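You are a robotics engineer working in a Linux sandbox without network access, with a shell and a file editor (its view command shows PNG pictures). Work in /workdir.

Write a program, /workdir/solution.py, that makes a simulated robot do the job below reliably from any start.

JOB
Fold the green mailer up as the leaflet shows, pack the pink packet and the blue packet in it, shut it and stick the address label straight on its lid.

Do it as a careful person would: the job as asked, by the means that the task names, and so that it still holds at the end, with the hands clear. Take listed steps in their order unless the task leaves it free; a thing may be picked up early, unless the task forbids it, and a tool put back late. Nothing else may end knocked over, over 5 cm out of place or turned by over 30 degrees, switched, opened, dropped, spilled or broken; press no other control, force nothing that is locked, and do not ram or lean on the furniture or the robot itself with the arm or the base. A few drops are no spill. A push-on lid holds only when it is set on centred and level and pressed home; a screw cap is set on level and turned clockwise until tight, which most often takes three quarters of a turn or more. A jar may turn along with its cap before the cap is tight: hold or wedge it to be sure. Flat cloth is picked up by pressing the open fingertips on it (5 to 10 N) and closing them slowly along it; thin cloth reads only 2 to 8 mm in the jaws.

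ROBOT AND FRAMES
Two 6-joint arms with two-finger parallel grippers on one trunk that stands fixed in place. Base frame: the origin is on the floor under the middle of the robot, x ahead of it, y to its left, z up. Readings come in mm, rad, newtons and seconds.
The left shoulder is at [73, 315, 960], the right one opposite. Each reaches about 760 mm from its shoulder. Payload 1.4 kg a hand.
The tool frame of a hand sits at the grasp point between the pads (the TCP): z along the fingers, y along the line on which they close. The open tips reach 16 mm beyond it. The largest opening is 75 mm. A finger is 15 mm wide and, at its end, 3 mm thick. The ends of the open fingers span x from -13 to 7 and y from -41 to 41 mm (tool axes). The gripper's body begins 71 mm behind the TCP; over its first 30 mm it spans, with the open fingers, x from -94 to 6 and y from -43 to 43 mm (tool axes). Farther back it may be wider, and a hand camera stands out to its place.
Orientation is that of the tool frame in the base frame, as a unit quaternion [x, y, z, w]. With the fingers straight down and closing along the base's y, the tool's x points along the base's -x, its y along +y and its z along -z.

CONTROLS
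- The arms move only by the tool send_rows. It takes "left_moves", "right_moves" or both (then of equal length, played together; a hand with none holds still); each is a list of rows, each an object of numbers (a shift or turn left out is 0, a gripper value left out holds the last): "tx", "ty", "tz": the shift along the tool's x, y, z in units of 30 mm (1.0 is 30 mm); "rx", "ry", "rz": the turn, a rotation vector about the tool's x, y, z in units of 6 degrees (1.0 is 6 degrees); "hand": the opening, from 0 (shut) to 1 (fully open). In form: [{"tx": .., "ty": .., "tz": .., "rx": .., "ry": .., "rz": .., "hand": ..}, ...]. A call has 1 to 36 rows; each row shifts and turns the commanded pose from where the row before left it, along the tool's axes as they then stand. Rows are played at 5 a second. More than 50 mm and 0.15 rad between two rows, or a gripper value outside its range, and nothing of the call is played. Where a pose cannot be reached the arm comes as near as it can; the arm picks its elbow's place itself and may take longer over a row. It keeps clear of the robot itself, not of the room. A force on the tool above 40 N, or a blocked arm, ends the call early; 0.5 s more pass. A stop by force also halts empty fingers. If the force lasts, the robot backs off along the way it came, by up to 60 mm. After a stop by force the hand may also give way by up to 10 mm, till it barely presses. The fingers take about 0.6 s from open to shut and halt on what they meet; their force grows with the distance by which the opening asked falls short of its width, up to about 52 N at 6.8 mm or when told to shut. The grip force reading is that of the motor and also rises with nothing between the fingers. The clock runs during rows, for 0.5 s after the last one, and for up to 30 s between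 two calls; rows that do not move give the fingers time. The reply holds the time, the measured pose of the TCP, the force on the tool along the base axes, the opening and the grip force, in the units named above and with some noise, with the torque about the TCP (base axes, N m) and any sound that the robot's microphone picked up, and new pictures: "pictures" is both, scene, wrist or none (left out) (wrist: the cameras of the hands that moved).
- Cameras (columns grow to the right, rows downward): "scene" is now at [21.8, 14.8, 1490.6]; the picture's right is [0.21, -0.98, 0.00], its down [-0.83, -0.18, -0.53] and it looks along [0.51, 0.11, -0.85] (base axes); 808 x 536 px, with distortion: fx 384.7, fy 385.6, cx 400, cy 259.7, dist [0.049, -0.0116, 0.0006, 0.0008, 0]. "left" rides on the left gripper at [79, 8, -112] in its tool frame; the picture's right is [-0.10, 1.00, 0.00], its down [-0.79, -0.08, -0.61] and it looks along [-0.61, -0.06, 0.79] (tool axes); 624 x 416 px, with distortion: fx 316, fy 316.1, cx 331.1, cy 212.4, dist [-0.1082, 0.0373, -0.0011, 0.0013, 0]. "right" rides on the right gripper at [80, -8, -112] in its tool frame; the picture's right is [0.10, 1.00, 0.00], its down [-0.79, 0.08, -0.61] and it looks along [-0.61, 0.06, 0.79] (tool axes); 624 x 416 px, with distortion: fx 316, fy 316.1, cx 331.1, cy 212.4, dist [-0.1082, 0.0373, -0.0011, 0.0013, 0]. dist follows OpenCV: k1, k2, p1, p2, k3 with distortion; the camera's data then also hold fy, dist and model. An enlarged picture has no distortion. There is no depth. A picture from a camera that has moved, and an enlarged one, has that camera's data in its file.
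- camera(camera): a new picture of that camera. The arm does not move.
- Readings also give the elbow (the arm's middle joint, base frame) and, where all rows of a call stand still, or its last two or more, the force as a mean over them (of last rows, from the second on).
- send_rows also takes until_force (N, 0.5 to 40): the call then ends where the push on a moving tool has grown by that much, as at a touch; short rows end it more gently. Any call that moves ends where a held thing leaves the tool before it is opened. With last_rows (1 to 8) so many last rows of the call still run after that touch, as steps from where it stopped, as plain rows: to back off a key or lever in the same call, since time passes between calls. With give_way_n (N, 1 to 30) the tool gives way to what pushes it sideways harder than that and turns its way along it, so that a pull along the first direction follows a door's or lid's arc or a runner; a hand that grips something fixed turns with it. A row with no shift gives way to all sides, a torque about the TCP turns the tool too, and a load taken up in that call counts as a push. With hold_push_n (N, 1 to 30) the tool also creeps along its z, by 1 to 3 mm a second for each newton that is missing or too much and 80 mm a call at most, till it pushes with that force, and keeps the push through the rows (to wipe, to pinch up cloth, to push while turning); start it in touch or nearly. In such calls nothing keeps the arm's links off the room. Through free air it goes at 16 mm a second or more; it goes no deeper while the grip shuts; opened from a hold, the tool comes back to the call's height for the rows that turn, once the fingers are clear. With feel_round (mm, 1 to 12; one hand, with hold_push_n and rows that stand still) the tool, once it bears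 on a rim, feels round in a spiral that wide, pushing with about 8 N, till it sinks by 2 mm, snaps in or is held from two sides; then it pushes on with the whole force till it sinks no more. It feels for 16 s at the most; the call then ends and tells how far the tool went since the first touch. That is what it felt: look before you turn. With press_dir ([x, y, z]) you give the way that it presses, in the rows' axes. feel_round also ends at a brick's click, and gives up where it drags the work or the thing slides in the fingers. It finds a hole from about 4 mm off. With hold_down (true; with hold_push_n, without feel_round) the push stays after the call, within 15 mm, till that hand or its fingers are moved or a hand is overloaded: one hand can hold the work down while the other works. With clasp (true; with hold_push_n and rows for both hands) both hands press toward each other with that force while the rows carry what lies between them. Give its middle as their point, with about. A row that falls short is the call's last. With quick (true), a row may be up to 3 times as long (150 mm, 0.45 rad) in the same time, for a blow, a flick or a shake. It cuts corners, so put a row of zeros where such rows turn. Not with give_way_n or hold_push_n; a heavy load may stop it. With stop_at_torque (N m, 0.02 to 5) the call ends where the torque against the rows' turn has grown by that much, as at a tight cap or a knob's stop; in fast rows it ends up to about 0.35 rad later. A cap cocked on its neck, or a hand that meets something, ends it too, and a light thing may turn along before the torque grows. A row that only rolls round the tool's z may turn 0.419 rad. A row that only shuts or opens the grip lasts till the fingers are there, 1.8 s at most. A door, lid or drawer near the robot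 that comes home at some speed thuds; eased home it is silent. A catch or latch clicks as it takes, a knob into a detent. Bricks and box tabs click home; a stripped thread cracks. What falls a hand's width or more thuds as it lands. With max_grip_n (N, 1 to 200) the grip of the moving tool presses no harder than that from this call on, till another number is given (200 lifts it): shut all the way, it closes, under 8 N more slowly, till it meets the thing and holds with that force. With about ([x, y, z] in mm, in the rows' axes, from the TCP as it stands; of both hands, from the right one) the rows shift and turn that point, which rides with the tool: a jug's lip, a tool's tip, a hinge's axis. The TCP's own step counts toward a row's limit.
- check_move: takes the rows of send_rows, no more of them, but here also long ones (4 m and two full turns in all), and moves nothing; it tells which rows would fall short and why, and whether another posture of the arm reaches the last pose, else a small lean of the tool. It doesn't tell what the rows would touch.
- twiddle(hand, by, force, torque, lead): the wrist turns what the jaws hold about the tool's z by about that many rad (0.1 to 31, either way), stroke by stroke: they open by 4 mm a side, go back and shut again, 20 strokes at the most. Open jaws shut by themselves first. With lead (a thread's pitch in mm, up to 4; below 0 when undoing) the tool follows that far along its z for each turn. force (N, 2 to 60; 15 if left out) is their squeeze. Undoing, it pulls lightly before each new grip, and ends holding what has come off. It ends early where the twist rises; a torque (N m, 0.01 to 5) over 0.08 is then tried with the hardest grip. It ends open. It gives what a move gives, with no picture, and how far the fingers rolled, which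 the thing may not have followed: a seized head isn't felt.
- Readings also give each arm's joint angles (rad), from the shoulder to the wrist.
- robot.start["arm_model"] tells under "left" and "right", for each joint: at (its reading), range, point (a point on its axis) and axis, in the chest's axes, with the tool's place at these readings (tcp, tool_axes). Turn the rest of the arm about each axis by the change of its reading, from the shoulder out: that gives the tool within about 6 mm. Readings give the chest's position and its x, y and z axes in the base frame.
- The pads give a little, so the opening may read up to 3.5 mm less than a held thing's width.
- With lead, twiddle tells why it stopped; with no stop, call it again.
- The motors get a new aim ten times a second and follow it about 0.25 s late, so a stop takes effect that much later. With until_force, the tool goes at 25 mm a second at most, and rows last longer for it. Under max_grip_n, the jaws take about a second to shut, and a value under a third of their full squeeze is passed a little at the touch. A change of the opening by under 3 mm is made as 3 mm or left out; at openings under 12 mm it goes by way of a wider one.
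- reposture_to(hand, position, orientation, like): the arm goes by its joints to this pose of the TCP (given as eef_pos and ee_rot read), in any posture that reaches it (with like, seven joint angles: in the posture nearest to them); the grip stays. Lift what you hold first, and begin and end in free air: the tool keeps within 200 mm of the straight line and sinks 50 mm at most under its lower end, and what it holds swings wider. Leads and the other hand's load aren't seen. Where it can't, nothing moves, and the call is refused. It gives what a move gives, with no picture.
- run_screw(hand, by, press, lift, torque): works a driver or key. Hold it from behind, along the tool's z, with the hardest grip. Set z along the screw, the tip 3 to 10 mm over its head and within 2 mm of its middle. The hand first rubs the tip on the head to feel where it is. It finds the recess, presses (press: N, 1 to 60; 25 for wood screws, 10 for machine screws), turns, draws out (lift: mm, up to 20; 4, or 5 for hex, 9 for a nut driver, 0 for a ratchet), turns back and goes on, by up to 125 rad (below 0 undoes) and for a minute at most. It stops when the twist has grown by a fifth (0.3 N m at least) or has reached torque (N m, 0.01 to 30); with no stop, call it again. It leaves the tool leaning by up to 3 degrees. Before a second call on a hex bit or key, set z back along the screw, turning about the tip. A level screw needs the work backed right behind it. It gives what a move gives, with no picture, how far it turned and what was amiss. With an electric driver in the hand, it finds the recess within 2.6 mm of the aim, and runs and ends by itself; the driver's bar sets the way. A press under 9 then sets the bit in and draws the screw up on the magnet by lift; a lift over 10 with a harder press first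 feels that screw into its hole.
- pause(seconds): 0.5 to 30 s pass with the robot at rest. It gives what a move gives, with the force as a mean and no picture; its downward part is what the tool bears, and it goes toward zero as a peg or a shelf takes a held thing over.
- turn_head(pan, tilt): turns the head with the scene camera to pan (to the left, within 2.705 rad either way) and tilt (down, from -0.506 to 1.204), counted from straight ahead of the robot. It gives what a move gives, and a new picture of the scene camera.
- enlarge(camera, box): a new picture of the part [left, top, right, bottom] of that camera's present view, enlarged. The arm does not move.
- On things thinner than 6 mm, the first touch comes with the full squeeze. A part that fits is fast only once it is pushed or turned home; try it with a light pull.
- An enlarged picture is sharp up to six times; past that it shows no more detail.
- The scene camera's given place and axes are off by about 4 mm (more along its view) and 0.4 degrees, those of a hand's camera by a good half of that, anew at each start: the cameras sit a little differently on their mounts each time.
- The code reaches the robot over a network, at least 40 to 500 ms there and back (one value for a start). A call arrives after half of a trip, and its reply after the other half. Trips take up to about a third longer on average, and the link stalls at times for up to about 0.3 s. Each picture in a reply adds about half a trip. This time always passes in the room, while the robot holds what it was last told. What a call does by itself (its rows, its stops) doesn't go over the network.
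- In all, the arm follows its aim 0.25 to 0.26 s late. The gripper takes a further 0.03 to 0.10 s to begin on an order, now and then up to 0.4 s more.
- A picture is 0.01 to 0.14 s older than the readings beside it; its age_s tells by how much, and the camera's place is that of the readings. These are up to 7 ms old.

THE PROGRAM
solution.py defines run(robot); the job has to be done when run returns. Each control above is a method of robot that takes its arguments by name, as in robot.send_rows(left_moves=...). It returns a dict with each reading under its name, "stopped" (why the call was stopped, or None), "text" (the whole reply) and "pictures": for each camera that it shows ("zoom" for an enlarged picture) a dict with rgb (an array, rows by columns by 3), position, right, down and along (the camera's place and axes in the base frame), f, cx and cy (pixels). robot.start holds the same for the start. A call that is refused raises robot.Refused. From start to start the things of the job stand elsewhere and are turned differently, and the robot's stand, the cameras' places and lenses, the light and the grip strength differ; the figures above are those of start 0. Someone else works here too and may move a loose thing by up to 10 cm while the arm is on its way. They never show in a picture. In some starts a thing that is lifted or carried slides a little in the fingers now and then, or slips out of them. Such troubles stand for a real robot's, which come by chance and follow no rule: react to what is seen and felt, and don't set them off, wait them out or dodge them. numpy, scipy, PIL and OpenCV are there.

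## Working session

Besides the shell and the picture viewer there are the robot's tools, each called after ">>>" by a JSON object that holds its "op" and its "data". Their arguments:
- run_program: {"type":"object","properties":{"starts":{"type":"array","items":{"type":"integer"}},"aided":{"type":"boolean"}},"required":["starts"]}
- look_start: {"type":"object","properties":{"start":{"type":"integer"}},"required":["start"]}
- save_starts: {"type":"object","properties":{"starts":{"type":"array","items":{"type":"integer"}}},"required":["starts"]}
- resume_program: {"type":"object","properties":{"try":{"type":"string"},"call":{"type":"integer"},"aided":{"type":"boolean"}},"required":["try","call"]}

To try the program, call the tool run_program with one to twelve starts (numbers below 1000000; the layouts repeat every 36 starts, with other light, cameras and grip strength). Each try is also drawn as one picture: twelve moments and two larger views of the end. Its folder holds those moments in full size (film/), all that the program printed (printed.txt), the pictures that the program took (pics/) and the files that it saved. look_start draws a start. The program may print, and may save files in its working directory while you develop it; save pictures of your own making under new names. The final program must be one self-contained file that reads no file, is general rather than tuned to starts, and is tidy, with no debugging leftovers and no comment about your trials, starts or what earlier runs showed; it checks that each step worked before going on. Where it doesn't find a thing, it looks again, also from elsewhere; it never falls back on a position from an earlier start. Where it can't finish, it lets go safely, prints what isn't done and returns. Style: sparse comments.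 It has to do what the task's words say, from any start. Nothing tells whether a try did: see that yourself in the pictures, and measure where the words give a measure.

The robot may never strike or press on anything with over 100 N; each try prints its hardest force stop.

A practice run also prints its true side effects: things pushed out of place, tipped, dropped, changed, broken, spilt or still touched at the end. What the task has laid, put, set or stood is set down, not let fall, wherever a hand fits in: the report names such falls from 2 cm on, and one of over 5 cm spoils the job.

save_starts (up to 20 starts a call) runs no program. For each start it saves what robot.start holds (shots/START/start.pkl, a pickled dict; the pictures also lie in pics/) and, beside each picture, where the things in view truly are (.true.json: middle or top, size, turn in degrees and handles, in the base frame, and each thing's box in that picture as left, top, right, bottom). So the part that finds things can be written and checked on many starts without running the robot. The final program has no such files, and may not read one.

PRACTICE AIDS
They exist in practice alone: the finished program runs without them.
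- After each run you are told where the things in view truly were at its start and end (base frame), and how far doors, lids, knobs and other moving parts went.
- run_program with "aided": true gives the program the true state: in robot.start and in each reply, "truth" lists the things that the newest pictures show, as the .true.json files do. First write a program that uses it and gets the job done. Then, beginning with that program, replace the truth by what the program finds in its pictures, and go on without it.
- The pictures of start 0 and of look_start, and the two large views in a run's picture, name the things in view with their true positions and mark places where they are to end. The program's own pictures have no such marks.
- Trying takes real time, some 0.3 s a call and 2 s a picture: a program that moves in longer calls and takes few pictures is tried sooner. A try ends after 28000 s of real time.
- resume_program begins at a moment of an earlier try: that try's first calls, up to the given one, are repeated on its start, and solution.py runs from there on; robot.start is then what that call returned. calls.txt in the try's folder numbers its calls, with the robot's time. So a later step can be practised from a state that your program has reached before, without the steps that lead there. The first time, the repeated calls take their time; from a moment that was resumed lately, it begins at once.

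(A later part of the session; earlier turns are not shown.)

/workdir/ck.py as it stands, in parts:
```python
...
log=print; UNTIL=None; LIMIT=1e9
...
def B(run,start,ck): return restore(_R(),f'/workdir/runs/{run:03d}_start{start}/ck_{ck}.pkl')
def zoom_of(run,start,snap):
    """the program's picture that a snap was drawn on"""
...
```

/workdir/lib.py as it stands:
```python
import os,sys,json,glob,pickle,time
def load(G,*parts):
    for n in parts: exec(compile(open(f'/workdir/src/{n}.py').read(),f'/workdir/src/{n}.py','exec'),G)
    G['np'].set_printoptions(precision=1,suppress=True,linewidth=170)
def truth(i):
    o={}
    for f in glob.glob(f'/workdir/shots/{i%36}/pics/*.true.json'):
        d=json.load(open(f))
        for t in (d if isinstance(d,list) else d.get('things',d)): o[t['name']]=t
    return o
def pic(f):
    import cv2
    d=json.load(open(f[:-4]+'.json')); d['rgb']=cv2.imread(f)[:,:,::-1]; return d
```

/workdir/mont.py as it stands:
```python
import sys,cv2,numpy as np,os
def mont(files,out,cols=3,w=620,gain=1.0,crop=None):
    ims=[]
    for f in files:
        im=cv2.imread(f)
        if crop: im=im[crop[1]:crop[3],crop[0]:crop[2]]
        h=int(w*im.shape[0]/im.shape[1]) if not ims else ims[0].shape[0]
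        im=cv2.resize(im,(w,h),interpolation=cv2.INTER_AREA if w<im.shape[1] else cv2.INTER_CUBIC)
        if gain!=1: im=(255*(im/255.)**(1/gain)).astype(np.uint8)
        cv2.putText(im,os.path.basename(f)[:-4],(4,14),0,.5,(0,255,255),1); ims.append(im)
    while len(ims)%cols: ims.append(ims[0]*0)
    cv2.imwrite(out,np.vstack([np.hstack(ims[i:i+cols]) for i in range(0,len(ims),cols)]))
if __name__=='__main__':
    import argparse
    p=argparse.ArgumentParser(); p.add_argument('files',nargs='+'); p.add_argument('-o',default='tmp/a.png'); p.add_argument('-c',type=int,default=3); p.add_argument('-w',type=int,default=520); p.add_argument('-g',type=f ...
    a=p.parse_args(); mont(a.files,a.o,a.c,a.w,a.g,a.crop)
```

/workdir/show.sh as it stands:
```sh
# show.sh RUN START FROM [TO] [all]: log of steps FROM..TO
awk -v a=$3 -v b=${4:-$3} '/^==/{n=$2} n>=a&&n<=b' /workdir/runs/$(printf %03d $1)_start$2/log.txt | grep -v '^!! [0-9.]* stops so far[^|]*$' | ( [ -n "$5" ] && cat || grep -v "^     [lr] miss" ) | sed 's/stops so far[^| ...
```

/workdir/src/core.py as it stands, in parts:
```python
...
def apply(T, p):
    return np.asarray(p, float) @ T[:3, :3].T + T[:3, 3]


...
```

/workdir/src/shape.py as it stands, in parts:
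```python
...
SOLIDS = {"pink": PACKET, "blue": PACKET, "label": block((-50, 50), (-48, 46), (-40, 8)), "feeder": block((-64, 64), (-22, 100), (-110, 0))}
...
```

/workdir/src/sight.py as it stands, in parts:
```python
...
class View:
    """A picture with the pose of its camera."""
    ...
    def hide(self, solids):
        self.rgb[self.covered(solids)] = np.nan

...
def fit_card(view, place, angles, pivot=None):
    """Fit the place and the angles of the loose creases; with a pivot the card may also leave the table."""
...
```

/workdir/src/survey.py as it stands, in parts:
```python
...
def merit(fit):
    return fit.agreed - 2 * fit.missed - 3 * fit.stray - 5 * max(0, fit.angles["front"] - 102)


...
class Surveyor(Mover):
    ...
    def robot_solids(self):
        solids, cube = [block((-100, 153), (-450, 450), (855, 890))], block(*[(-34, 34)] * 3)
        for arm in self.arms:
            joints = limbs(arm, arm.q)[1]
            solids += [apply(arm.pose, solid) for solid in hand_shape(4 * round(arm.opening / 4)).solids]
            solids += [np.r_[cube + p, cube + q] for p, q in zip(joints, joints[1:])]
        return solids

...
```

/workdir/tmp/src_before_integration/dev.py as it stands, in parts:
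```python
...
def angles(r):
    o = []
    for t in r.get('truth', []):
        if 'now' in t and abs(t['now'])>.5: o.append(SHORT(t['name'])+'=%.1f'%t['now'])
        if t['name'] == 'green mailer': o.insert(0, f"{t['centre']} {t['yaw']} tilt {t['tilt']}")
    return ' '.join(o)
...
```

View /workdir/tmp/a.png

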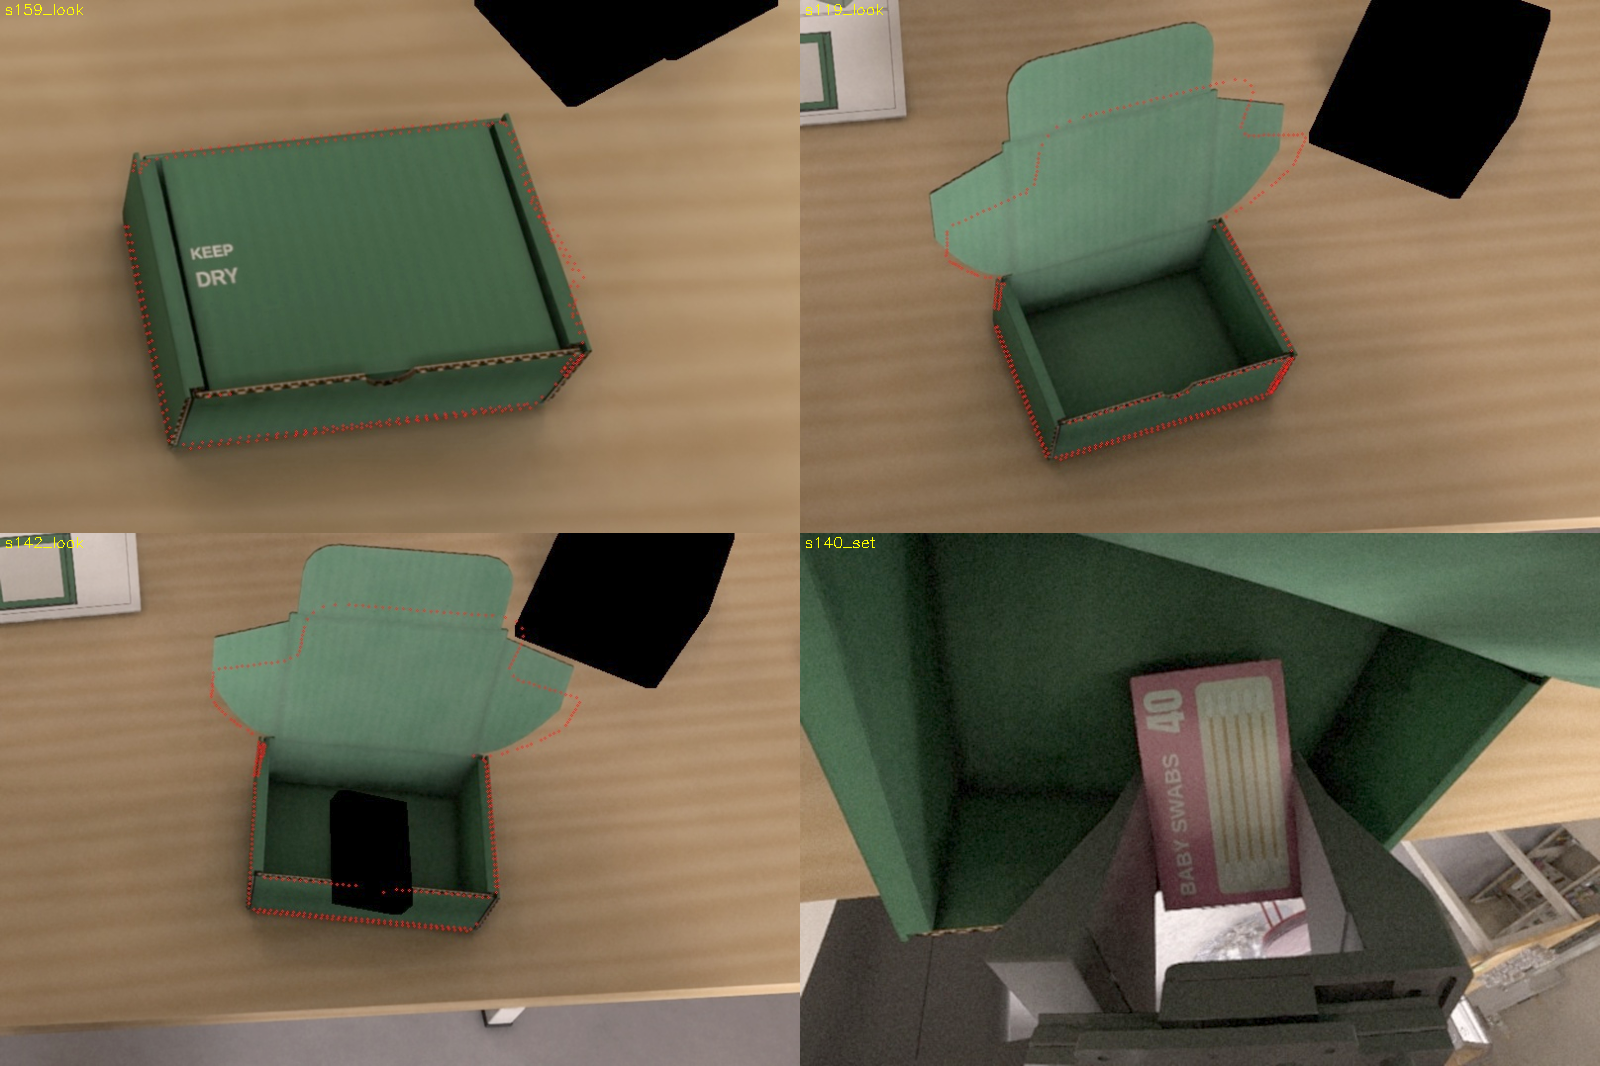

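```bash
cd /workdir && cat > tmp/shut.py <<'E'
exec(open('/workdir/ck.py').read())
import re,glob,sys
for d in sorted(glob.glob('/workdir/runs/09[0-5]_start*')+glob.glob('/workdir/runs/083_start*')):
    run,start=map(int,re.findall(r'\d+',d.split('/')[-1]))
    try: L=open(d+'/log.txt').read().split('\n')
    except: continue
    step=None; n=0
    for l in L:
        if l.startswith('=='): step=int(l.split()[1]); name=l
        if step and ('tuck the lid' in name or 'shut the lid' in name) and l.startswith('  look') and n<1:
            n+=1
            try: b=B(run,start,step+1)
            except Exception as e: print(run,start,'no ck'); continue
            v=View(zoom_of(run,start,int(l.split()[1][1:])),b.sight); v.hide(b.robot_solids()); v.hide([apply(T, SOLIDS[k]) for k, T in b.loose.items()])
            A={**b.angles,'base':0,'lid':90,'tuck':90,('wing',1):90,('wing',-1):90}
            f=fit_card(v,b.place,A); g=fit_card(v,f.place,{**A,'lid':55,'tuck':55})
            print(run,start,l.split('true')[1][:70].ljust(70),'| shut %d %d %.1f m%.0f | open %d %d %.1f m%.0f lid %.0f tuck %.0f'%(f.agreed,f.missed,f.stray,merit(f),g.agreed,g.missed,g.stray,merit(g),g.angles['lid'],g.angles['tuck']),flush=True)
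E
python3 tmp/shut.py
```

```text
83 12  [393, -188, 741] -80 Rw=103(90) lid=54(90) tuck=55(90)                | shut 225 92 9.4 m13 | open 239 41 0.0 m157 lid 55 tuck 49
83 13  [403, -193, 741] -80 Lw=103(90) Rw=102(90) lid=54(90) tuck=52(90)     | shut 234 68 3.8 m86 | open 237 29 0.0 m179 lid 55 tuck 46
83 14  [385, -189, 741] -78 Rw=102(90) lid=54 tuck=54                        | shut 230 96 10.8 m6 | open 278 20 0.0 m238 lid 55 tuck 50
83 15  [378, -189, 741] -78 Lw=103(90) Rw=102(90) lid=53 tuck=56             | shut 235 102 10.8 m-1 | open 280 30 0.0 m220 lid 55 tuck 53
83 19  [402, -28, 741] -77 Rw=102(90)                                        | shut 249 38 0.0 m173 | open 223 67 0.0 m89 lid 61 tuck 42
83 21  [390, -188, 741] -76 Lw=103(90) Rw=102(90) lid=54 tuck=54             | shut 235 99 10.7 m5 | open 284 18 0.0 m248 lid 56 tuck 52
83 22  [386, -185, 741] -78 Lw=103(90) Rw=102(90) lid=54 tuck=53             | shut 236 96 10.1 m14 | open 278 24 0.0 m230 lid 56 tuck 50
83 23  [390, -185, 741] -79 Lw=103(90) Rw=103(90) lid=54 tuck=54             | shut 230 104 9.7 m-7 | open 274 33 0.0 m208 lid 55 tuck 50
90 24  [430, -11, 741] -79 Lw=103 Rw=93(80) lid=31 tuck=68(102)              | shut 188 96 3.5 m-14 | open 194 91 2.2 m6 lid 50 tuck 41
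90 25  [380, -205, 741] -78 Lw=103 Rw=94(69) lid=34 tuck=68                  | shut 270 57 20.3 m95 | open 290 28 0.0 m234 lid 35 tuck 65
90 26  [391, -216, 741] -59 Lw=103 Ri=86(90) Rt=94(90) Rw=74(128) lid=5 tuck | shut 213 82 41.1 m-74 | open 130 125 39.7 m-239 lid 77 tuck 55
90 28  [363, -196, 741] -80 Lw=103 Rw=94(111) lid=65 tuck=103(77)            | shut 253 40 1.9 m167 | open 287 20 0.0 m247 lid 66 tuck 77
90 31  [361, -198, 741] -84 Lw=103 Ri=86(90) Rt=94(90) Rw=88(105) lid=34 tuc | shut 229 30 8.6 m143 | open 207 30 4.4 m134 lid 60 tuck 75
90 32  [371, -197, 741] -85 Lw=103(107) Rw=94 lid=36(43) tuck=68(91)         | shut 260 52 3.6 m145 | open 237 56 0.6 m123 lid 62 tuck 73
90 34  [384, -25, 741] -78 Lw=103 Ri=86(90) Rt=93 Rw=88(80) tuck=68(59)      | shut 226 58 5.5 m94 | open 234 36 0.6 m160 lid 37 tuck 45
90 35  [431, 37, 741] -58 Lw=103 tuck=67                                     | shut 222 94 148.2 m-411 | open 233 106 146.2 m-418 lid 65 tuck 63
91 37  [369, -192, 741] -79 Rw=94                                            | shut 269 42 0.0 m185 | open 281 44 0.0 m193 lid 71 tuck 83
91 38  [437, -4, 741] -73 Lw=103(90)                                         | shut 263 28 0.0 m207 | open 247 70 0.0 m107 lid 62 tuck 42
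91 41  [387, -32, 741] -77 Rt=87                                             | shut 234 33 0.0 m168 | open 219 51 0.0 m117 lid 60 tuck 45
91 42  [375, -186, 741] -78 Rw=94(90)                                        | shut 275 18 0.0 m239 | open 274 35 0.0 m204 lid 71 tuck 82
91 45  [391, -113, 741] -82 Ri=93 Rt=86(90) lid=91(64)                       | shut 208 91 0.0 m26 | open 189 83 0.0 m23 lid 59 tuck 51
91 46  [369, -183, 741] -80 Rw=94(90)                                        | shut 270 32 0.0 m206 | open 275 42 0.0 m191 lid 70 tuck 83
91 62  [395, -197, 741] -73 Rw=94(90)                                        | shut 315 18 0.0 m279 | open 317 34 0.0 m249 lid 73 tuck 84
91 63  [375, -187, 741] -83 Rw=101(90) lid=91(67) tuck=88(74)                | shut 268 33 0.0 m202 | open 281 31 0.0 m219 lid 67 tuck 74
91 65  [402, -191, 741] -79 Rw=94(90)                                        | shut 301 46 0.0 m209 | open 300 65 0.0 m170 lid 70 tuck 79
91 66  [375, -201, 741] -78 Rw=94(90)                                        | shut 253 22 0.0 m209 | open 260 28 0.0 m204 lid 73 tuck 84
92 119  [378, -65, 741] -78 Rw=94(90)                                         | shut 252 32 4.8 m174 | open 226 58 4.8 m96 lid 59 tuck 44
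92 40  [372, -192, 741] -84 Rw=94(90)                                        | shut 264 38 0.0 m188 | open 271 50 0.0 m171 lid 67 tuck 76
92 43  [395, -193, 741] -76 Rw=94(90)                                        | shut 313 25 0.0 m263 | open 316 40 0.0 m236 lid 73 tuck 83
92 44  [369, -187, 741] -84 Rw=94(90)                                        | shut 257 42 0.0 m173 | open 268 50 0.0 m168 lid 67 tuck 77
92 48  [370, -199, 741] -80 Lt=86(90) Rw=93                                  | shut 266 32 0.0 m202 | open 277 40 0.0 m197 lid 69 tuck 81
92 49  [374, -192, 741] -81 Rw=94(90)                                        | shut 259 29 0.0 m201 | open 264 40 0.0 m184 lid 73 tuck 83
92 50  [369, -190, 741] -77 Rw=95(90)                                        | shut 292 22 0.0 m248 | open 292 38 0.0 m216 lid 71 tuck 84
92 54  [381, -25, 741] -76                                                   | shut 225 55 0.2 m115 | open 199 60 0.0 m79 lid 55 tuck 37
92 67  [424, -17, 741] -77                                                   | shut 234 57 0.0 m120 | open 205 78 0.0 m49 lid 58 tuck 46
92 69  [379, 3, 741] -75                                                     | shut 230 53 0.0 m124 | open 207 77 0.0 m53 lid 56 tuck 47
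92 75  [363, -130, 741] -82 Rw=94(90)                                        | shut 241 44 0.0 m153 | open 246 59 0.0 m128 lid 64 tuck 72
95 36  [407, -197, 741] -83 Lw=103(90) Rw=93                                 | shut 291 57 0.0 m177 | open 295 73 0.0 m149 lid 69 tuck 74
95 51  [366, -193, 741] -83 Rw=95(90) lid=91(69) tuck=88(79)                 | shut 248 60 0.0 m128 | open 277 48 0.0 m181 lid 69 tuck 79
95 52  [388, -145, 741] -81 Rw=95(90)                                        | shut 222 13 0.0 m196 | open 191 24 0.0 m143 lid 55 tuck 55
95 53  [366, -178, 741] -75 Rw=94(90)                                        | shut 211 22 0.0 m167 | open 119 55 0.0 m9 lid 81 tuck 60
95 55  [371, -170, 741] -79 Rw=94                                            | shut 250 28 0.0 m194 | open 226 27 0.0 m172 lid 59 tuck 75
95 58  [374, -189, 741] -80 Rw=94(90)                                        | shut 278 29 0.0 m220 | open 286 38 0.0 m210 lid 71 tuck 82
95 59  [374, -190, 741] -81 Rw=93                                            | shut 277 24 0.0 m229 | open 278 38 0.0 m202 lid 70 tuck 82
95 60  [447, -6, 741] -75 Lw=103(90)                                         | shut 260 44 0.0 m172 | open 223 63 0.0 m97 lid 53 tuck 64
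95 64  [374, -196, 741] -80 Rw=95(90)                                        | shut 265 30 0.0 m205 | open 269 42 0.0 m185 lid 71 tuck 82
95 70  [371, -173, 741] -80 Rw=93                                            | shut 212 9 0.0 m194 | open 165 36 0.0 m93 lid 54 tuck 55
95 71  [450, 27, 741] -66                                                    | shut 301 50 0.0 m201 | open 284 66 0.0 m152 lid 63 tuck 43
```

```bash
cd /workdir && W=220 sh show.sh 95 57 3 17 | grep -v "glance\|route" | cut -c1-200
```

```text
== 3 raise the front wall | call 167 t 366.8 real 450 cpu 14
  plan raise the front wall [55, 15, 24, -25, 35, 13, 62] {}
FAILED a finger strays on the card
* s052 failed [361, -106, 741] -63 front=46 open [0.0, 32.0]
  look s053 337 0 [363, -108, 740] -63 true [361, -106, 741] -63 front=46
== 4 raise the front wall | call 202 t 423.3 real 540 cpu 17
  plan raise the front wall [45, 7, 38, -26, 40, 13, 104] {}
* s055 front [361, -106, 741] -63 Lfe=-64 Rfe=-64 front=157 open [0.0, 32.2]
  look s056 441 1 [363, -108, 740] -63 true [362, -107, 742] -63 Rfe=-39 front=95
== 5 raise the back wall | call 233 t 492.5 real 655 cpu 18
  elsewhere raise the back wall -12.0 9.0 [   1. -148.    6.]
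  plan move the box [1, 0, 0, 0, 0, 0] {}
  look s058 438 0 [365, -148, 740] -84 true [363, -146, 742] -84 Rfe=-39 front=94
  plan raise the back wall [-4, 25, -3, 59, 28, 14, 20, 191, 14] {}
  plan break the back crease [42, 16, 61] {}
* s060 broken [391, -145, 790] -84 tilt 55 Lfe=-39 Lo=3 Rfe=-39 back=54 front=50 open [0.0, 2.1]
  lid off [-5. -2.  2.]
* s062 down [361, -146, 742] -84 Lfe=-39 Rfe=-39 back=81 front=82 lid=-2 open [2.2, 2.1]
!! 598.9 stopped in row 1 (left hand): the arm was blocked
!! 601.9 stopped in row 9 (left hand): the arm was blocked
FAILED a hand was stopped
* s063 failed [351, -150, 743] -85 tilt 1 Lbe=-15 Lfe=-34 Rfe=-23 back=133 front=67 lid=-20 open [2.2, 2.1]
  look s064 377 47 [355, -150, 740] -84 true [352, -148, 742] -84 Rbe=-15(-10) Rfe=-28 back=83(73) front=77 lid=-14(0)
== 6 fold the left back ear | call 304 t 620.3 real 924 cpu 28
  plan fold an ear [36, -28, -51, -30, 23, 38, 0, 94] {}
* s066 ear [353, -149, 741] -84 Lbe=137 Lfe=-34 Rbe=-15 Rfe=-29 back=74 front=79 open [0.0, 0.0]
  look s067 405 26 [355, -150, 740] -84 true [353, -148, 742] -84 Rbe=-15 Rfe=-29 back=74(64) front=79 lid=-14(0)
== 7 fold the left front ear | call 336 t 681.0 real 1028 cpu 33
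  elsewhere fold an ear -3.0 5.0 [ 10. -67. -11.]
  plan move the box [1, 0, 0, 0, 0, 0] {}
  look s069 440 24 [375, -66, 740] -101 true [373, -64, 742] -101 tilt 1 Lfe=-39 Rbe=-15 Rfe=-31
  plan fold an ear [34, 3, -42, -30, 20, 35, 0, 90] {'left fingers': (5, 1)}
* s071 ear [372, -65, 741] -101 Lbe=81 Lfe=144 Rbe=-15 Rfe=-31 back=74 front=81 open [0.0, 0.0]
  look s072 424 23 [375, -66, 740] -100 true [373, -64, 741] -101 Rbe=-15 Rfe=-31
== 8 fold the right back ear | call 375 t 767.3 real 1177 cpu 48
  elsewhere fold an ear 1.0 0.0 [  0. -66. -10.]
  plan fold an ear [51, -29, -21, -25, 23, 23, -9, 95] {'right table': (2, 0), 'right fingers': (1, 1)}
* s074 ear [373, -64, 741] -101 Lbe=80 Lfe=85 Rbe=138 Rfe=-31 back=72 front=81 open [0.0, 0.0]
  look s075 427 17 [375, -66, 740] -100 true [373, -64, 741] -101 Rbe=81 Rfe=-31
== 9 fold the right front ear | call 408 t 834.0 real 1297 cpu 59
  elsewhere fold an ear -8.0 6.0 [ 2. 26. 12.]
  plan move the box [1, 0, 0, 0, 0, 0] {}
  look s077 418 28 [367, 26, 740] -78 true [365, 27, 741] -78 Lbe=80 Lfe=85 Rfe=-31 lid=-16(0)
  plan fold an ear [33, 3, -41, -30, 20, 35, 0, 89] {}
* s079 ear [365, 27, 741] -78 Lbe=80 Lfe=85 Rbe=81 Rfe=142 back=71 front=83 open [0.0, 0.0]
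  look s080 399 28 [368, 25, 740] -78 true [366, 27, 741] -78 Lbe=80 Lfe=85 lid=-16(0)
== 10 stand the back wall up | call 451 t 924.3 real 1477 cpu 73
  plan stand the back wall up [-1, 45] {'left fingers': (5, 1)}
* s082 stood [374, 25, 746] -73 tilt 3 Lbe=77 Lfe=85 Rbe=81 front=83 lid=-16 open [2.1, 0.0]
  look s083 385 34 [375, 24, 740] -73 true [374, 25, 741] -73 Lbe=77(83) Lfe=85 lid=-16(0)
== 11 stand the back wall up | call 461 t 943.5 real 1509 cpu 74
  plan stand the back wall up [1, 44] {'right fingers': (6, 1)}
* s085 stood [375, 26, 747] -75 tilt 4 Lbe=77 Rbe=85 Rfe=83 front=83 lid=-16 open [0.0, 1.9]
  look s086 382 35 [376, 25, 740] -75 true [374, 26, 741] -75 Lbe=77(83) Lfe=85 lid=-17(0)
== 12 stand the back wall up | call 473 t 964.4 real 1543 cpu 75
  plan stand the back wall up [1, 44] {'right fingers': (6, 1)}
* s088 stood [378, 31, 746] -77 tilt 3 Lbe=77 Rbe=84 Rfe=83 Ro=2 front=83 lid=-17 open [0.0, 1.9]
  look s089 375 37 [379, 29, 740] -77 true [377, 30, 741] -78 Lbe=77(83) Lfe=84 lid=-17(0)
== 13 stand the back wall up | call 484 t 984.4 real 1572 cpu 75
  plan stand the back wall up [1, 44] {'right fingers': (6, 1)}
* s091 stood [379, 33, 746] -79 tilt 3 Lbe=77 Rbe=86 Rfe=83 front=83 lid=-17 open [0.0, 1.9]
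  look s092 372 37 [380, 31, 740] -79 true [378, 32, 741] -79 Lbe=77(83) Lfe=84 lid=-17(0)
== 14 stand the back wall up | call 495 t 1004.2 real 1597 cpu 76
  plan stand the back wall up [1, 44] {}
* s094 stood [382, 36, 746] -82 tilt 3 Lbe=77 Rbe=84 Rfe=83 front=83 lid=-17 open [0.0, 1.9]
  look s095 368 43 [384, 34, 740] -82 true [382, 36, 741] -82 Lbe=77(83) Lfe=84 lid=-17(0)
== 15 bend the right side up | call 506 t 1023.9 real 1628 cpu 76
  plan tip the box [64, 3, -7] {}
* s097 rocked [386, -12, 820] -82 tilt 63 Lbe=77 Lfe=84 Rbe=84 Rfe=83 Ro=63 back=82 front=80 open [0.0, 1.9]
  look s098 377 36 [378, 38, 740] -83 true [377, 39, 741] -83 Lbe=77 Lfe=84(89) lid=-17(0)
== 16 lock the right side | call 520 t 1056.1 real 1685 cpu 77
  elsewhere roll a side wall -10.0 10.0 [21. 28. 23.]
  plan move the box [1, 0, 0, 0, -9, 1] {}
  look s100 398 29 [386, 28, 740] -67 true [384, 29, 741] -67 Lbe=77 Lfe=84(89) lid=-17(0)
  plan roll a side wall [19, -25, 20, 35, 0, 89] {}
* s102 up [384, 29, 741] -67 Lbe=77 Lfe=84 Ri=9 Rt=10 back=78 open [0.0, 69.6]
* s103 over [384, 29, 741] -67 Lbe=77 Lfe=84 Rbe=94 Ri=17 Rt=72 back=79 open [0.0, 67.0]
* s104 rolled [384, 29, 741] -67 Lbe=77 Lfe=84 Ri=79 Rt=65 back=80 open [0.0, 38.6]
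* s105 squeezed [385, 29, 741] -68 Lbe=77 Lfe=84 Ri=119 Rt=61 back=82 open [0.0, 8.3]
  seat 18 [ 1.  2. -5.] [-3.  0. 27.]
  seat 23 [ 3.  3. -1.] [-4. -3. 29.]
  seat 27 [ 4.  4. -0.] [-4. -0. 32.]
  seat 30 [4. 3. 0.] [-5. -1. 35.]
* s106 clicked [385, 29, 741] -68 Lbe=77 Lfe=84 Ri=101 Rt=79 back=83 open [0.0, 9.1]
!! 1140.7 heard: click, click
  look s107 334 46 [388, 27, 740] -67 true [386, 28, 741] -68 Lbe=77(86) Lfe=84(89) back=88(76) lid=-17(0)
== 17 bend the left side up | call 580 t 1155.2 real 1892 cpu 82
  plan tip the box [63, 6, -6] {}
* s109 rocked [361, 78, 819] -67 tilt 61 Lbe=86 Lo=62 open [1.9, 0.0]
  look s110 332 42 [386, 26, 740] -68 true [384, 28, 741] -68 Lbe=81(86) Lfe=84(89) Lo=31 back=88(76) lid=-17(0)
```

```bash
cd /workdir && grep -n "def \|^class" src/fold.py src/core.py src/mover.py | cut -c1-150; sed -n '/def raise_back/,/def fold_ear/p' src/fold.py; grep -h "  home" runs/09[0-5]*/log.txt | awk '{print}' | sed 's/\[ */[/g' | awk '{gsub(/\]/,""); printf "%s ", $4}'
```

```text
src/fold.py:1:def rested(place, angles):
src/fold.py:5:def side_wall(side):
src/fold.py:16:class Folder(Arranger):
src/fold.py:17:    def nudging(self, angles, panel, along, depth, R, opening=0.0, finger=0, free=1, moments=None):
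src/fold.py:36:    def pinning(self, side, u, right, back, spin):
src/fold.py:40:    def lift_front(self):
src/fold.py:42:        def spanning(tilt, finger, v, height, push, side, u, lean):
src/fold.py:68:    def raise_front(self):
src/fold.py:71:        def pushed(angle, u, entry, lean, back, *pin):
src/fold.py:77:        def stages(*settings):
src/fold.py:97:    def raise_back(self):
src/fold.py:102:        def lifting(angle, u, slant, *pin):
src/fold.py:109:        def both(place, angles, u, slant, v, skew, loaded=False):
src/fold.py:123:        def taking(tilt, roll, yaw, pull, sag, *grips, swung=1.0):
src/fold.py:128:        def bending(angle, *grips):
src/fold.py:131:        def lowering(share, take, *grips):
src/fold.py:136:        def stages(*settings):
src/fold.py:191:    def fold_ear(self, wall, side):
src/fold.py:195:        def touch(angle, right, back, spin, swing):
src/fold.py:200:        def upright(angle):
src/fold.py:203:        def stages(*settings):
src/fold.py:225:    def rock(self, side):
src/fold.py:229:        def rocked(angle, u, slant, wall=self.angles["front"]):
src/fold.py:246:    def stand_back(self):
src/fold.py:248:        def drawn(angle, push, side, slant):
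src/fold.py:253:        def stages(*grip):
src/fold.py:266:    def roll_side(self, side):
src/fold.py:272:        def rolled(wall, strip, fold, lean, opening, push, inward, v, back, *pin):
src/fold.py:281:        def stages(*settings):
src/fold.py:312:    def locked(self, side):
src/fold.py:315:    def squeezing(self, side, v, back, lean, lift):
src/fold.py:319:    def seating(self, side, push, opening=0):
src/fold.py:322:    def lock_side(self, side, v, back):
src/core.py:28:class Failed(Exception):
src/core.py:32:class NoRoom(Failed):
src/core.py:36:def sin(degrees):
src/core.py:40:def cos(degrees):
src/core.py:44:def cross(a, b):
src/core.py:48:def unit(v):
src/core.py:53:def rot_x(a):
src/core.py:58:def rot_y(a):
src/core.py:63:def rot_z(a):
src/core.py:68:def rot_exp(v):
src/core.py:72:def rot_log(R):
src/core.py:76:def frame(R=None, p=(0, 0, 0)):
src/core.py:84:def inverse(T):
src/core.py:88:def apply(T, p):
src/core.py:92:def nudge(x, about=(0, 0, 0)):
src/core.py:97:def shifted(T, d):
src/core.py:101:def blend(A, B, s):
src/core.py:106:def gap(A, B):
src/core.py:111:def heading(T):
src/core.py:115:def attitude(yaw=0.0, pitch=0.0, roll=0.0):
src/core.py:120:class Arm:
src/core.py:123:    def __init__(self, name):
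src/core.py:136:    def links(self, q):
src/core.py:147:    def joints_for(self, T):
src/core.py:162:    def sag(self, q):
src/core.py:174:    def true_pose(self, q, way=0.0):
src/core.py:177:    def solve(self, T):
src/core.py:181:    def levers(self, q, at=TIP):
src/core.py:189:    def lean(self, q, force, at=TIP):
src/core.py:193:    def give(self, at=TIP):
src/core.py:198:    def miss(self, at=TIP):
src/core.py:201:    def slack(self, q):
src/core.py:205:    def stretch(self, q):
src/core.py:209:    def at_ease(self, q, slack):
src/core.py:212:    def check(self, qs):
src/core.py:218:    def loaded(self):
src/core.py:222:    def pose(self):
src/core.py:226:    def goal(self):
src/core.py:230:class Body:
src/core.py:235:    def __init__(self, robot):
src/core.py:242:    def take(self, reply):
src/core.py:255:    def resync(self, arm):
src/core.py:258:    def relax(self, arm):
src/core.py:265:    def rows(self, arm, steps):
src/core.py:281:    def parted(self, paths, grips, leads):
src/core.py:298:    def play(self, paths, grips=None, leads=None, **options):
src/core.py:321:    def sweep(self, arm, start, end):
src/core.py:328:    def hold(self, arm, rows=1, grip=None, **options):
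src/core.py:331:    def settle(self, *arms, tolerance=1.0, tries=4):
src/core.py:347:def aimed(point, z, x, at=TIP):
src/mover.py:1:class Mover(Body):
src/mover.py:4:    def __init__(self, robot):
src/mover.py:9:    def furnish(self, *without):
src/mover.py:13:    def on_table(self, points):
src/mover.py:17:    def hand(self, side):
src/mover.py:20:    def stage(self, hands, angles=None, place=None):
src/mover.py:23:    def best(self, make, ranges, others=(), ways=((),)):
src/mover.py:33:    def approved(self, what, make, least, settings):
src/mover.py:40:    def plan(self, what, make, *choices, **more):
src/mover.py:43:    def resting(self, arm):
src/mover.py:47:    def rest(self, *arms):
src/mover.py:54:    def route(self, arm, touch, wanted):
src/mover.py:59:        def spare(q):
src/mover.py:64:        def lack(q):
src/mover.py:89:    def travel(self, arm, touch, clearance=24.0):
src/mover.py:96:    def glide(self, *steps, step=15.0, rows=1, **options):
src/mover.py:115:    def guide(self, steps, limit=5.0, give=5.0, astray=math.inf, optional=0):
src/mover.py:146:    def approach(self, arm, touch, away, check=None):
src/mover.py:154:    def press(self, hands, away=45 * UP):
src/mover.py:159:    def leave(self, arm, away, opening=None):
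src/mover.py:173:    def withdraw(self, *arms):
    def raise_back(self):
        """Break the back crease by lifting the base, take the lid while it hangs in the air, and pull the back wall over by it."""
        left, right = self.arms
        broken, tipped_by = 30.0, min(45, self.angles["base"])

        def lifting(angle, u, slant, *pin):
            angles = {"base": angle, "back": angle, "front": np.interp(angle, [tipped_by + 10, 58], [self.angles["front"], 46])}
            axes = (self.place @ panel_pose("base", angles))[:3, [2, 1, 0]].T
            force = axes[0] * (crease_moment("back", angle, tipped_by) / 118 + 0.2)
            held = Touch(self.place @ posed(leaning(*pin, -1), [-45, 76, CARD + 2]), force=-14 * UP, near=25)
            return self.stage({right: self.front_grip(self.place, angles, u, slant)._replace(force=force, axes=axes, free=1), left: held}, angles)

        def both(place, angles, u, slant, v, skew, loaded=False):
            angles = {**self.angles, "base": 0, **angles}
            lid = place @ panel_pose("lid", angles) @ gripping(-62.5, v, -skew)
            crease = apply(inverse(lid) @ place, crease_line("lid", angles)[0] + [u, 0, 0])
            wall = (place @ panel_pose("back", angles))[:3, [2, 1, 0]].T
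            bend = crease_moment("back", angles["back"], broken) + np.interp(angles["back"], [140, 157], [0, 130])
            unbend = crease_moment("lid", angles["lid"], 0)
            pushes = [(bend - unbend) / 63, min(-bend / 118 - 0.5, (bend - unbend) / 63 * cos(angles["back"]))]
            force = np.linalg.lstsq([wall[0], place[:3, 2]], pushes, rcond=None)[0] * loaded
            counter = -force * [1, 1, angles["back"] < 80] - loaded * UP * (angles["back"] >= 80)
            return self.stage({left: Touch(lid, 0, force, crease, ("lid", ("wing", -1)), wall, 1),
                               right: self.front_grip(place, angles, u, slant)._replace(force=counter, axes=place[:3, [1, 0, 2]].T, free=1)},
                              angles, place)

        def taking(tilt, roll, yaw, pull, sag, *grips, swung=1.0):
            R = turn(UP, swung * yaw) @ turn([0, 1, 0], roll) @ turn([-1, 0, 0], tilt + 0.8 * roll + broken)
            angles = {**self.angles, "base": 0, "front": 85 - sag, "back": broken}
            return both(rested(self.place @ posed(R, [0, -59 - pull, 0], [0, -59, 0]), angles), angles, *grips)

        def bending(angle, *grips):
            return both(self.place, {"front": np.interp(angle, [95, 157], [82, 66]), "back": angle, "lid": np.interp(angle, [95, 157], [0, -50])}, *grips, loaded=True)

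        def lowering(share, take, *grips):
            angles = {**take.angles, "front": 82, "back": 80}
            angles = {name: angle + share * (angles[name] - angle) for name, angle in take.angles.items()}
            return both(rested(blend(take.place, self.place, share), angles), angles, *grips, loaded=True)

        def stages(*settings):
            take, grips = taking(*settings), settings[5:]
            wide = take.hands[left]._replace(opening=WIDEST)
            eased = both(self.place, {"back": 92, "lid": -22}, *grips)
            out = backed(eased.hands[left], -85 * eased.hands[left].pose[:3, 2], opening=WIDEST)
            passed = [taking(*settings, swung=share)._replace(hands={}) for share in (0.35, 0.7)]
            passed += [stage._replace(hands={right: stage.hands[right]}) for stage in (lifting(58, *grips[:2], 0, 0, 0), taking(*settings, swung=0))]
            return [take._replace(hands={**take.hands, left: t}) for t in (wide, backed(wide, -85 * take.place[:3, 0]))] + [
                lowering(0.35, take, *grips), lowering(0.7, take, *grips), bending(110, *grips), bending(157, *grips), eased._replace(hands={left: out}), *passed]

        settings = self.prepare("raise the back wall", stages, [
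            (5, -5, 30), (15, 0, 35), (0, -40, 40), (0, -60, 100), (15, 0, 30), (10, -30, 50), (25, -10, 45), (180, 160, 205), (20, -10, 40)])
        grips = settings[5:]
        pin = self.plan("break the back crease", lambda *s: [lifting(a, *grips[:2], *s) for a in (tipped_by, 58)], [(40, 15, 60), (0, -30, 40), (60, -30, 130)])
        first = lifting(tipped_by, *grips[:2], *pin).hands
        self.grasp(right, first[right], -60 * first[right].pose[:3, 2], check=self.glance)
        self.press({left: first[left]}, -70 * first[left].pose[:3, 2])
        self.guide([{right: lifting(a, *grips[:2], *pin).hands[right]} for a in np.linspace(tipped_by + 8, 58, 6)], limit=3)
        self.snap("broken")
        self.glide(*[{right: backed(lifting(a, *grips[:2], *pin).hands[right], NONE)} for a in (48, 39, broken)])
        target, rests, eased = self.place, self.angles, lifting(broken, *grips[:2], *pin)
        drawn, take = taking(*settings, swung=0), taking(*settings)
        try:
            self.angles = eased.angles
            self.leave(left, -90 * first[left].pose[:3, 2])
            self.rest(left)
            self.glide(*[{right: stage.hands[right]._replace(force=0.4 * UP)} for stage in (drawn, take)])
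            self.settle(right, tries=1)
            if right.opening < 1:
                raise Failed("the blank slipped from the fingers")
            self.place, self.angles = take.place, take.angles
            hanging = fit_card(self.card_view(take.place), take.place, take.angles, right.pose[:3, 3])
            self.noted("glance", self.seen, hanging)
            self.noted("lid off", (inverse(take.hands[left].pose) @ both(hanging.place, hanging.angles, *grips).hands[left].pose)[:3, 3])
            if sound(hanging):
                self.place, self.angles = hanging.place, hanging.angles
            self.grasp(left, both(self.place, {}, *grips).hands[left], -85 * take.place[:3, 0], WIDEST)
        except Failed:
            self.withdraw(left)
            if right.opening >= 1:
                self.glide({right: drawn.hands[right]}, {right: backed(eased.hands[right], NONE)}, step=8)
            raise
        finally:
            self.place, self.angles = target, rests
        self.glide(*[lowering(share, take, *grips).hands for share in np.linspace(0.1, 1, 10)])
        self.snap("down")
        self.guide([bending(angle, *grips).hands for angle in (90, 104, 118, 130, 140, 149, 157)], limit=4, give=10, optional=2)
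        self.snap("bent")
        self.robot.pause(seconds=18)
        self.angles.update({"base": 0, "back": 92, "lid": -22, ("back ear", 1): -22, ("back ear", -1): -22})
        rest = both(target, {}, *grips).hands
        self.glide(rest, rows=8)
        self.leave(left, -85 * rest[left].pose[:3, 2], WIDEST)
        self.leave(right, 65 * UP, 30)

    def fold_ear(self, wall, side):
3. 4. 4. 4. 2. 3. 1. 3. 4. 2. 3. 2. 1. 2. 4. 1. 3. 4. 3. 2. 2. 2. 4. 1. 2. 2. 2. 2. 3. 2. 2. 3. 2. 3. 3. 4. 3. 2. 3. 2. 3. 2. 2. 3. 
```

```bash
cd /workdir && W=220 sh show.sh 95 57 5 5 all | tail -42; grep -n "59[0-9]\.\|60[0-9]\." runs/095_start57/calls.txt | cut -c1-200 | head; python3 mont.py runs/095_start57/s062_down.jpg runs/095_start57/s063_failed.jpg -c 2 -w 800
```

```text
  glance s061 278 45 [289, -141, 874] -88 true [289, -140, 874] -87 tilt 47 Lfe=-39 Rfe=-39 back=23 front=62
  lid off [-5. -2.  2.]
* s062 down [361, -146, 742] -84 Lfe=-39 Rfe=-39 back=81 front=82 lid=-2 open [2.2, 2.1]
     l miss [-5.2  0.8 -0.9] F [ 3.7 -2.5 -0. ] extra [-0.5] read [ 5.1 -0.2 -1.5]
     r miss [ 0.8 -1.9 -1.4] F [ 3.7 -0.  -1. ] extra [0.1] read [ 3.9 -0.6 -7.4]
     l miss [-2.9 -0.1 -1.3] F [ 3.7 -2.5 -0. ] extra [-0.8] read [ 3.5 -4.5  0.1]
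     r miss [ 0.6 -3.2 -1.5] F [ 3.7 -0.  -1. ] extra [0.1] read [1.6 1.6 1.2]
     l miss [-4.1  0.5 -1.8] F [ 5.7 -1.1  0. ] extra [-1.1] read [ 6.2 -0.3 -2.5]
     r miss [-1.2 -4.8 -2.5] F [ 5.2 -0.  -1. ] extra [0.] read [ 2.3 -0.4  1. ]
     l miss [-4.1  1.  -1.6] F [ 5.7 -1.1  0. ] extra [-1.5] read [ 5.  -0.3 -0.5]
     r miss [-0.8 -4.  -2.4] F [ 5.2 -0.  -1. ] extra [-0.1] read [3.4 2.8 0.5]
     l miss [-3.3  0.4 -2.2] F [ 5.7 -1.1  0. ] extra [-1.8] read [4.4 0.6 0. ]
     r miss [-1.5 -4.8 -2.5] F [ 5.2 -0.  -1. ] extra [-0.2] read [2.9 1.9 0.2]
     l miss [ 3.4  0.1 -1.7] F [7. 0. 0.] extra [-1.5] read [ 5.8  0.5 -0.9]
     r miss [-1.6 -5.2 -4.4] F [ 6.2 -0.  -1. ] extra [-0.4] read [ 3.4  1.3 -0.4]
     l miss [ 8.4  0.8 -1.6] F [7. 0. 0.] extra [-0.8] read [ 7.4  0.6 -0. ]
     r miss [-0.7 -5.3 -5.5] F [ 5.3 -0.  -1. ] extra [-0.5] read [ 3.7  1.  -5.3]
     l miss [ 5.5  0.1 -1.7] F [7. 0. 0.] extra [-0.3] read [ 6.4 -1.3 -1.3]
     r miss [-1.2 -4.7 -6. ] F [ 5.3 -0.  -1. ] extra [-0.6] read [ 3.9  0.6 -1.3]
     l miss [ 1.6  0.2 -1.2] F [7. 0. 0.] extra [-0.2] read [ 7.1  1.8 -2.8]
     r miss [-0.2 -4.7 -5.5] F [ 5.3 -0.  -1. ] extra [-0.6] read [ 2.9  2.5 -0.1]
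     l miss [-2.6 -1.6  1.5] F [9.5 0.  0. ] extra [-0.4] read [ 9.   2.  -0.7]
     r miss [ 0.1 -3.6 -6.7] F [ 6.1 -0.  -1. ] extra [-0.6] read [ 5.1  0.  -6.4]
     l miss [ 5.9 -1.4  0.9] F [12. -0.  0.] extra [0.1] read [15.  -1.4 -2.5]
     r miss [ 0.7 -3.1 -7.4] F [ 6.2 -0.  -1. ] extra [-0.5] read [ 5.4  0.4 -7.3]
     l miss [ 2.8 -2.2  1. ] F [12. -0.  0.] extra [0.4] read [12.9 -1.2 -1. ]
     r miss [ 0.9 -3.1 -7.3] F [ 6.2 -0.  -1. ] extra [-0.4] read [ 4.2 -0.2 -4.9]
     l miss [ 9.  -1.4  0.7] F [13.  0.  0.] extra [1.1] read [18.9 -3.9  1.3]
     r miss [ 0.6 -3.2 -8.3] F [ 5.1 -0.  -1. ] extra [-0.4] read [  5.4   1.2 -12. ]
     l miss [ 6.4 -1.8  0.6] F [13.  0.  0.] extra [1.7] read [17.2 -4.   1.9]
     r miss [ 1.  -2.8 -8.4] F [ 5.1 -0.  -1. ] extra [-0.2] read [ 3.5  0.2 -3.8]
     l miss [ 6.3 -1.7  0.8] F [13.  0.  0.] extra [2.2] read [17.1 -2.9  0.3]
     r miss [ 1.  -2.9 -8.4] F [ 5.1 -0.  -1. ] extra [-0.1] read [ 4.  -0.3 -2.6]
     l miss [ 5.6 -3.2  0.1] F [13.  0.  0.] extra [2.7] read [16.1 -3.   0.5]
     r miss [ 1.1 -2.8 -8.4] F [ 5.1 -0.  -1. ] extra [0.] read [ 4.5  0.1 -2.9]
     l miss [ 4.6 -3.2  0.4] F [13.  0.  0.] extra [3.1] read [15.9 -1.3 -0.3]
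     r miss [ 1.6 -2.1 -8.3] F [ 5.1 -0.  -1. ] extra [0.2] read [ 3.9 -2.3 -3.5]
!! 598.9 stopped in row 1 (left hand): the arm was blocked
!! 601.9 stopped in row 9 (left hand): the arm was blocked
FAILED a hand was stopped
* s063 failed [351, -150, 743] -85 tilt 1 Lbe=-15 Lfe=-34 Rfe=-23 back=133 front=67 lid=-20 open [2.2, 2.1]
  look s064 377 47 [355, -150, 740] -84 true [352, -148, 742] -84 Rbe=-15(-10) Rfe=-28 back=83(73) front=77 lid=-14(0)
287:287 590.6 s send_rows
288:288 591.7 s send_rows
289:289 592.6 s send_rows
290:290 593.8 s send_rows
291:291 594.7 s send_rows
292:292 595.6 s send_rows
293:293 596.5 s send_rows
294:294 597.4 s send_rows
295:295 598.9 s send_rows
296:296 601.9 s send_rows
```

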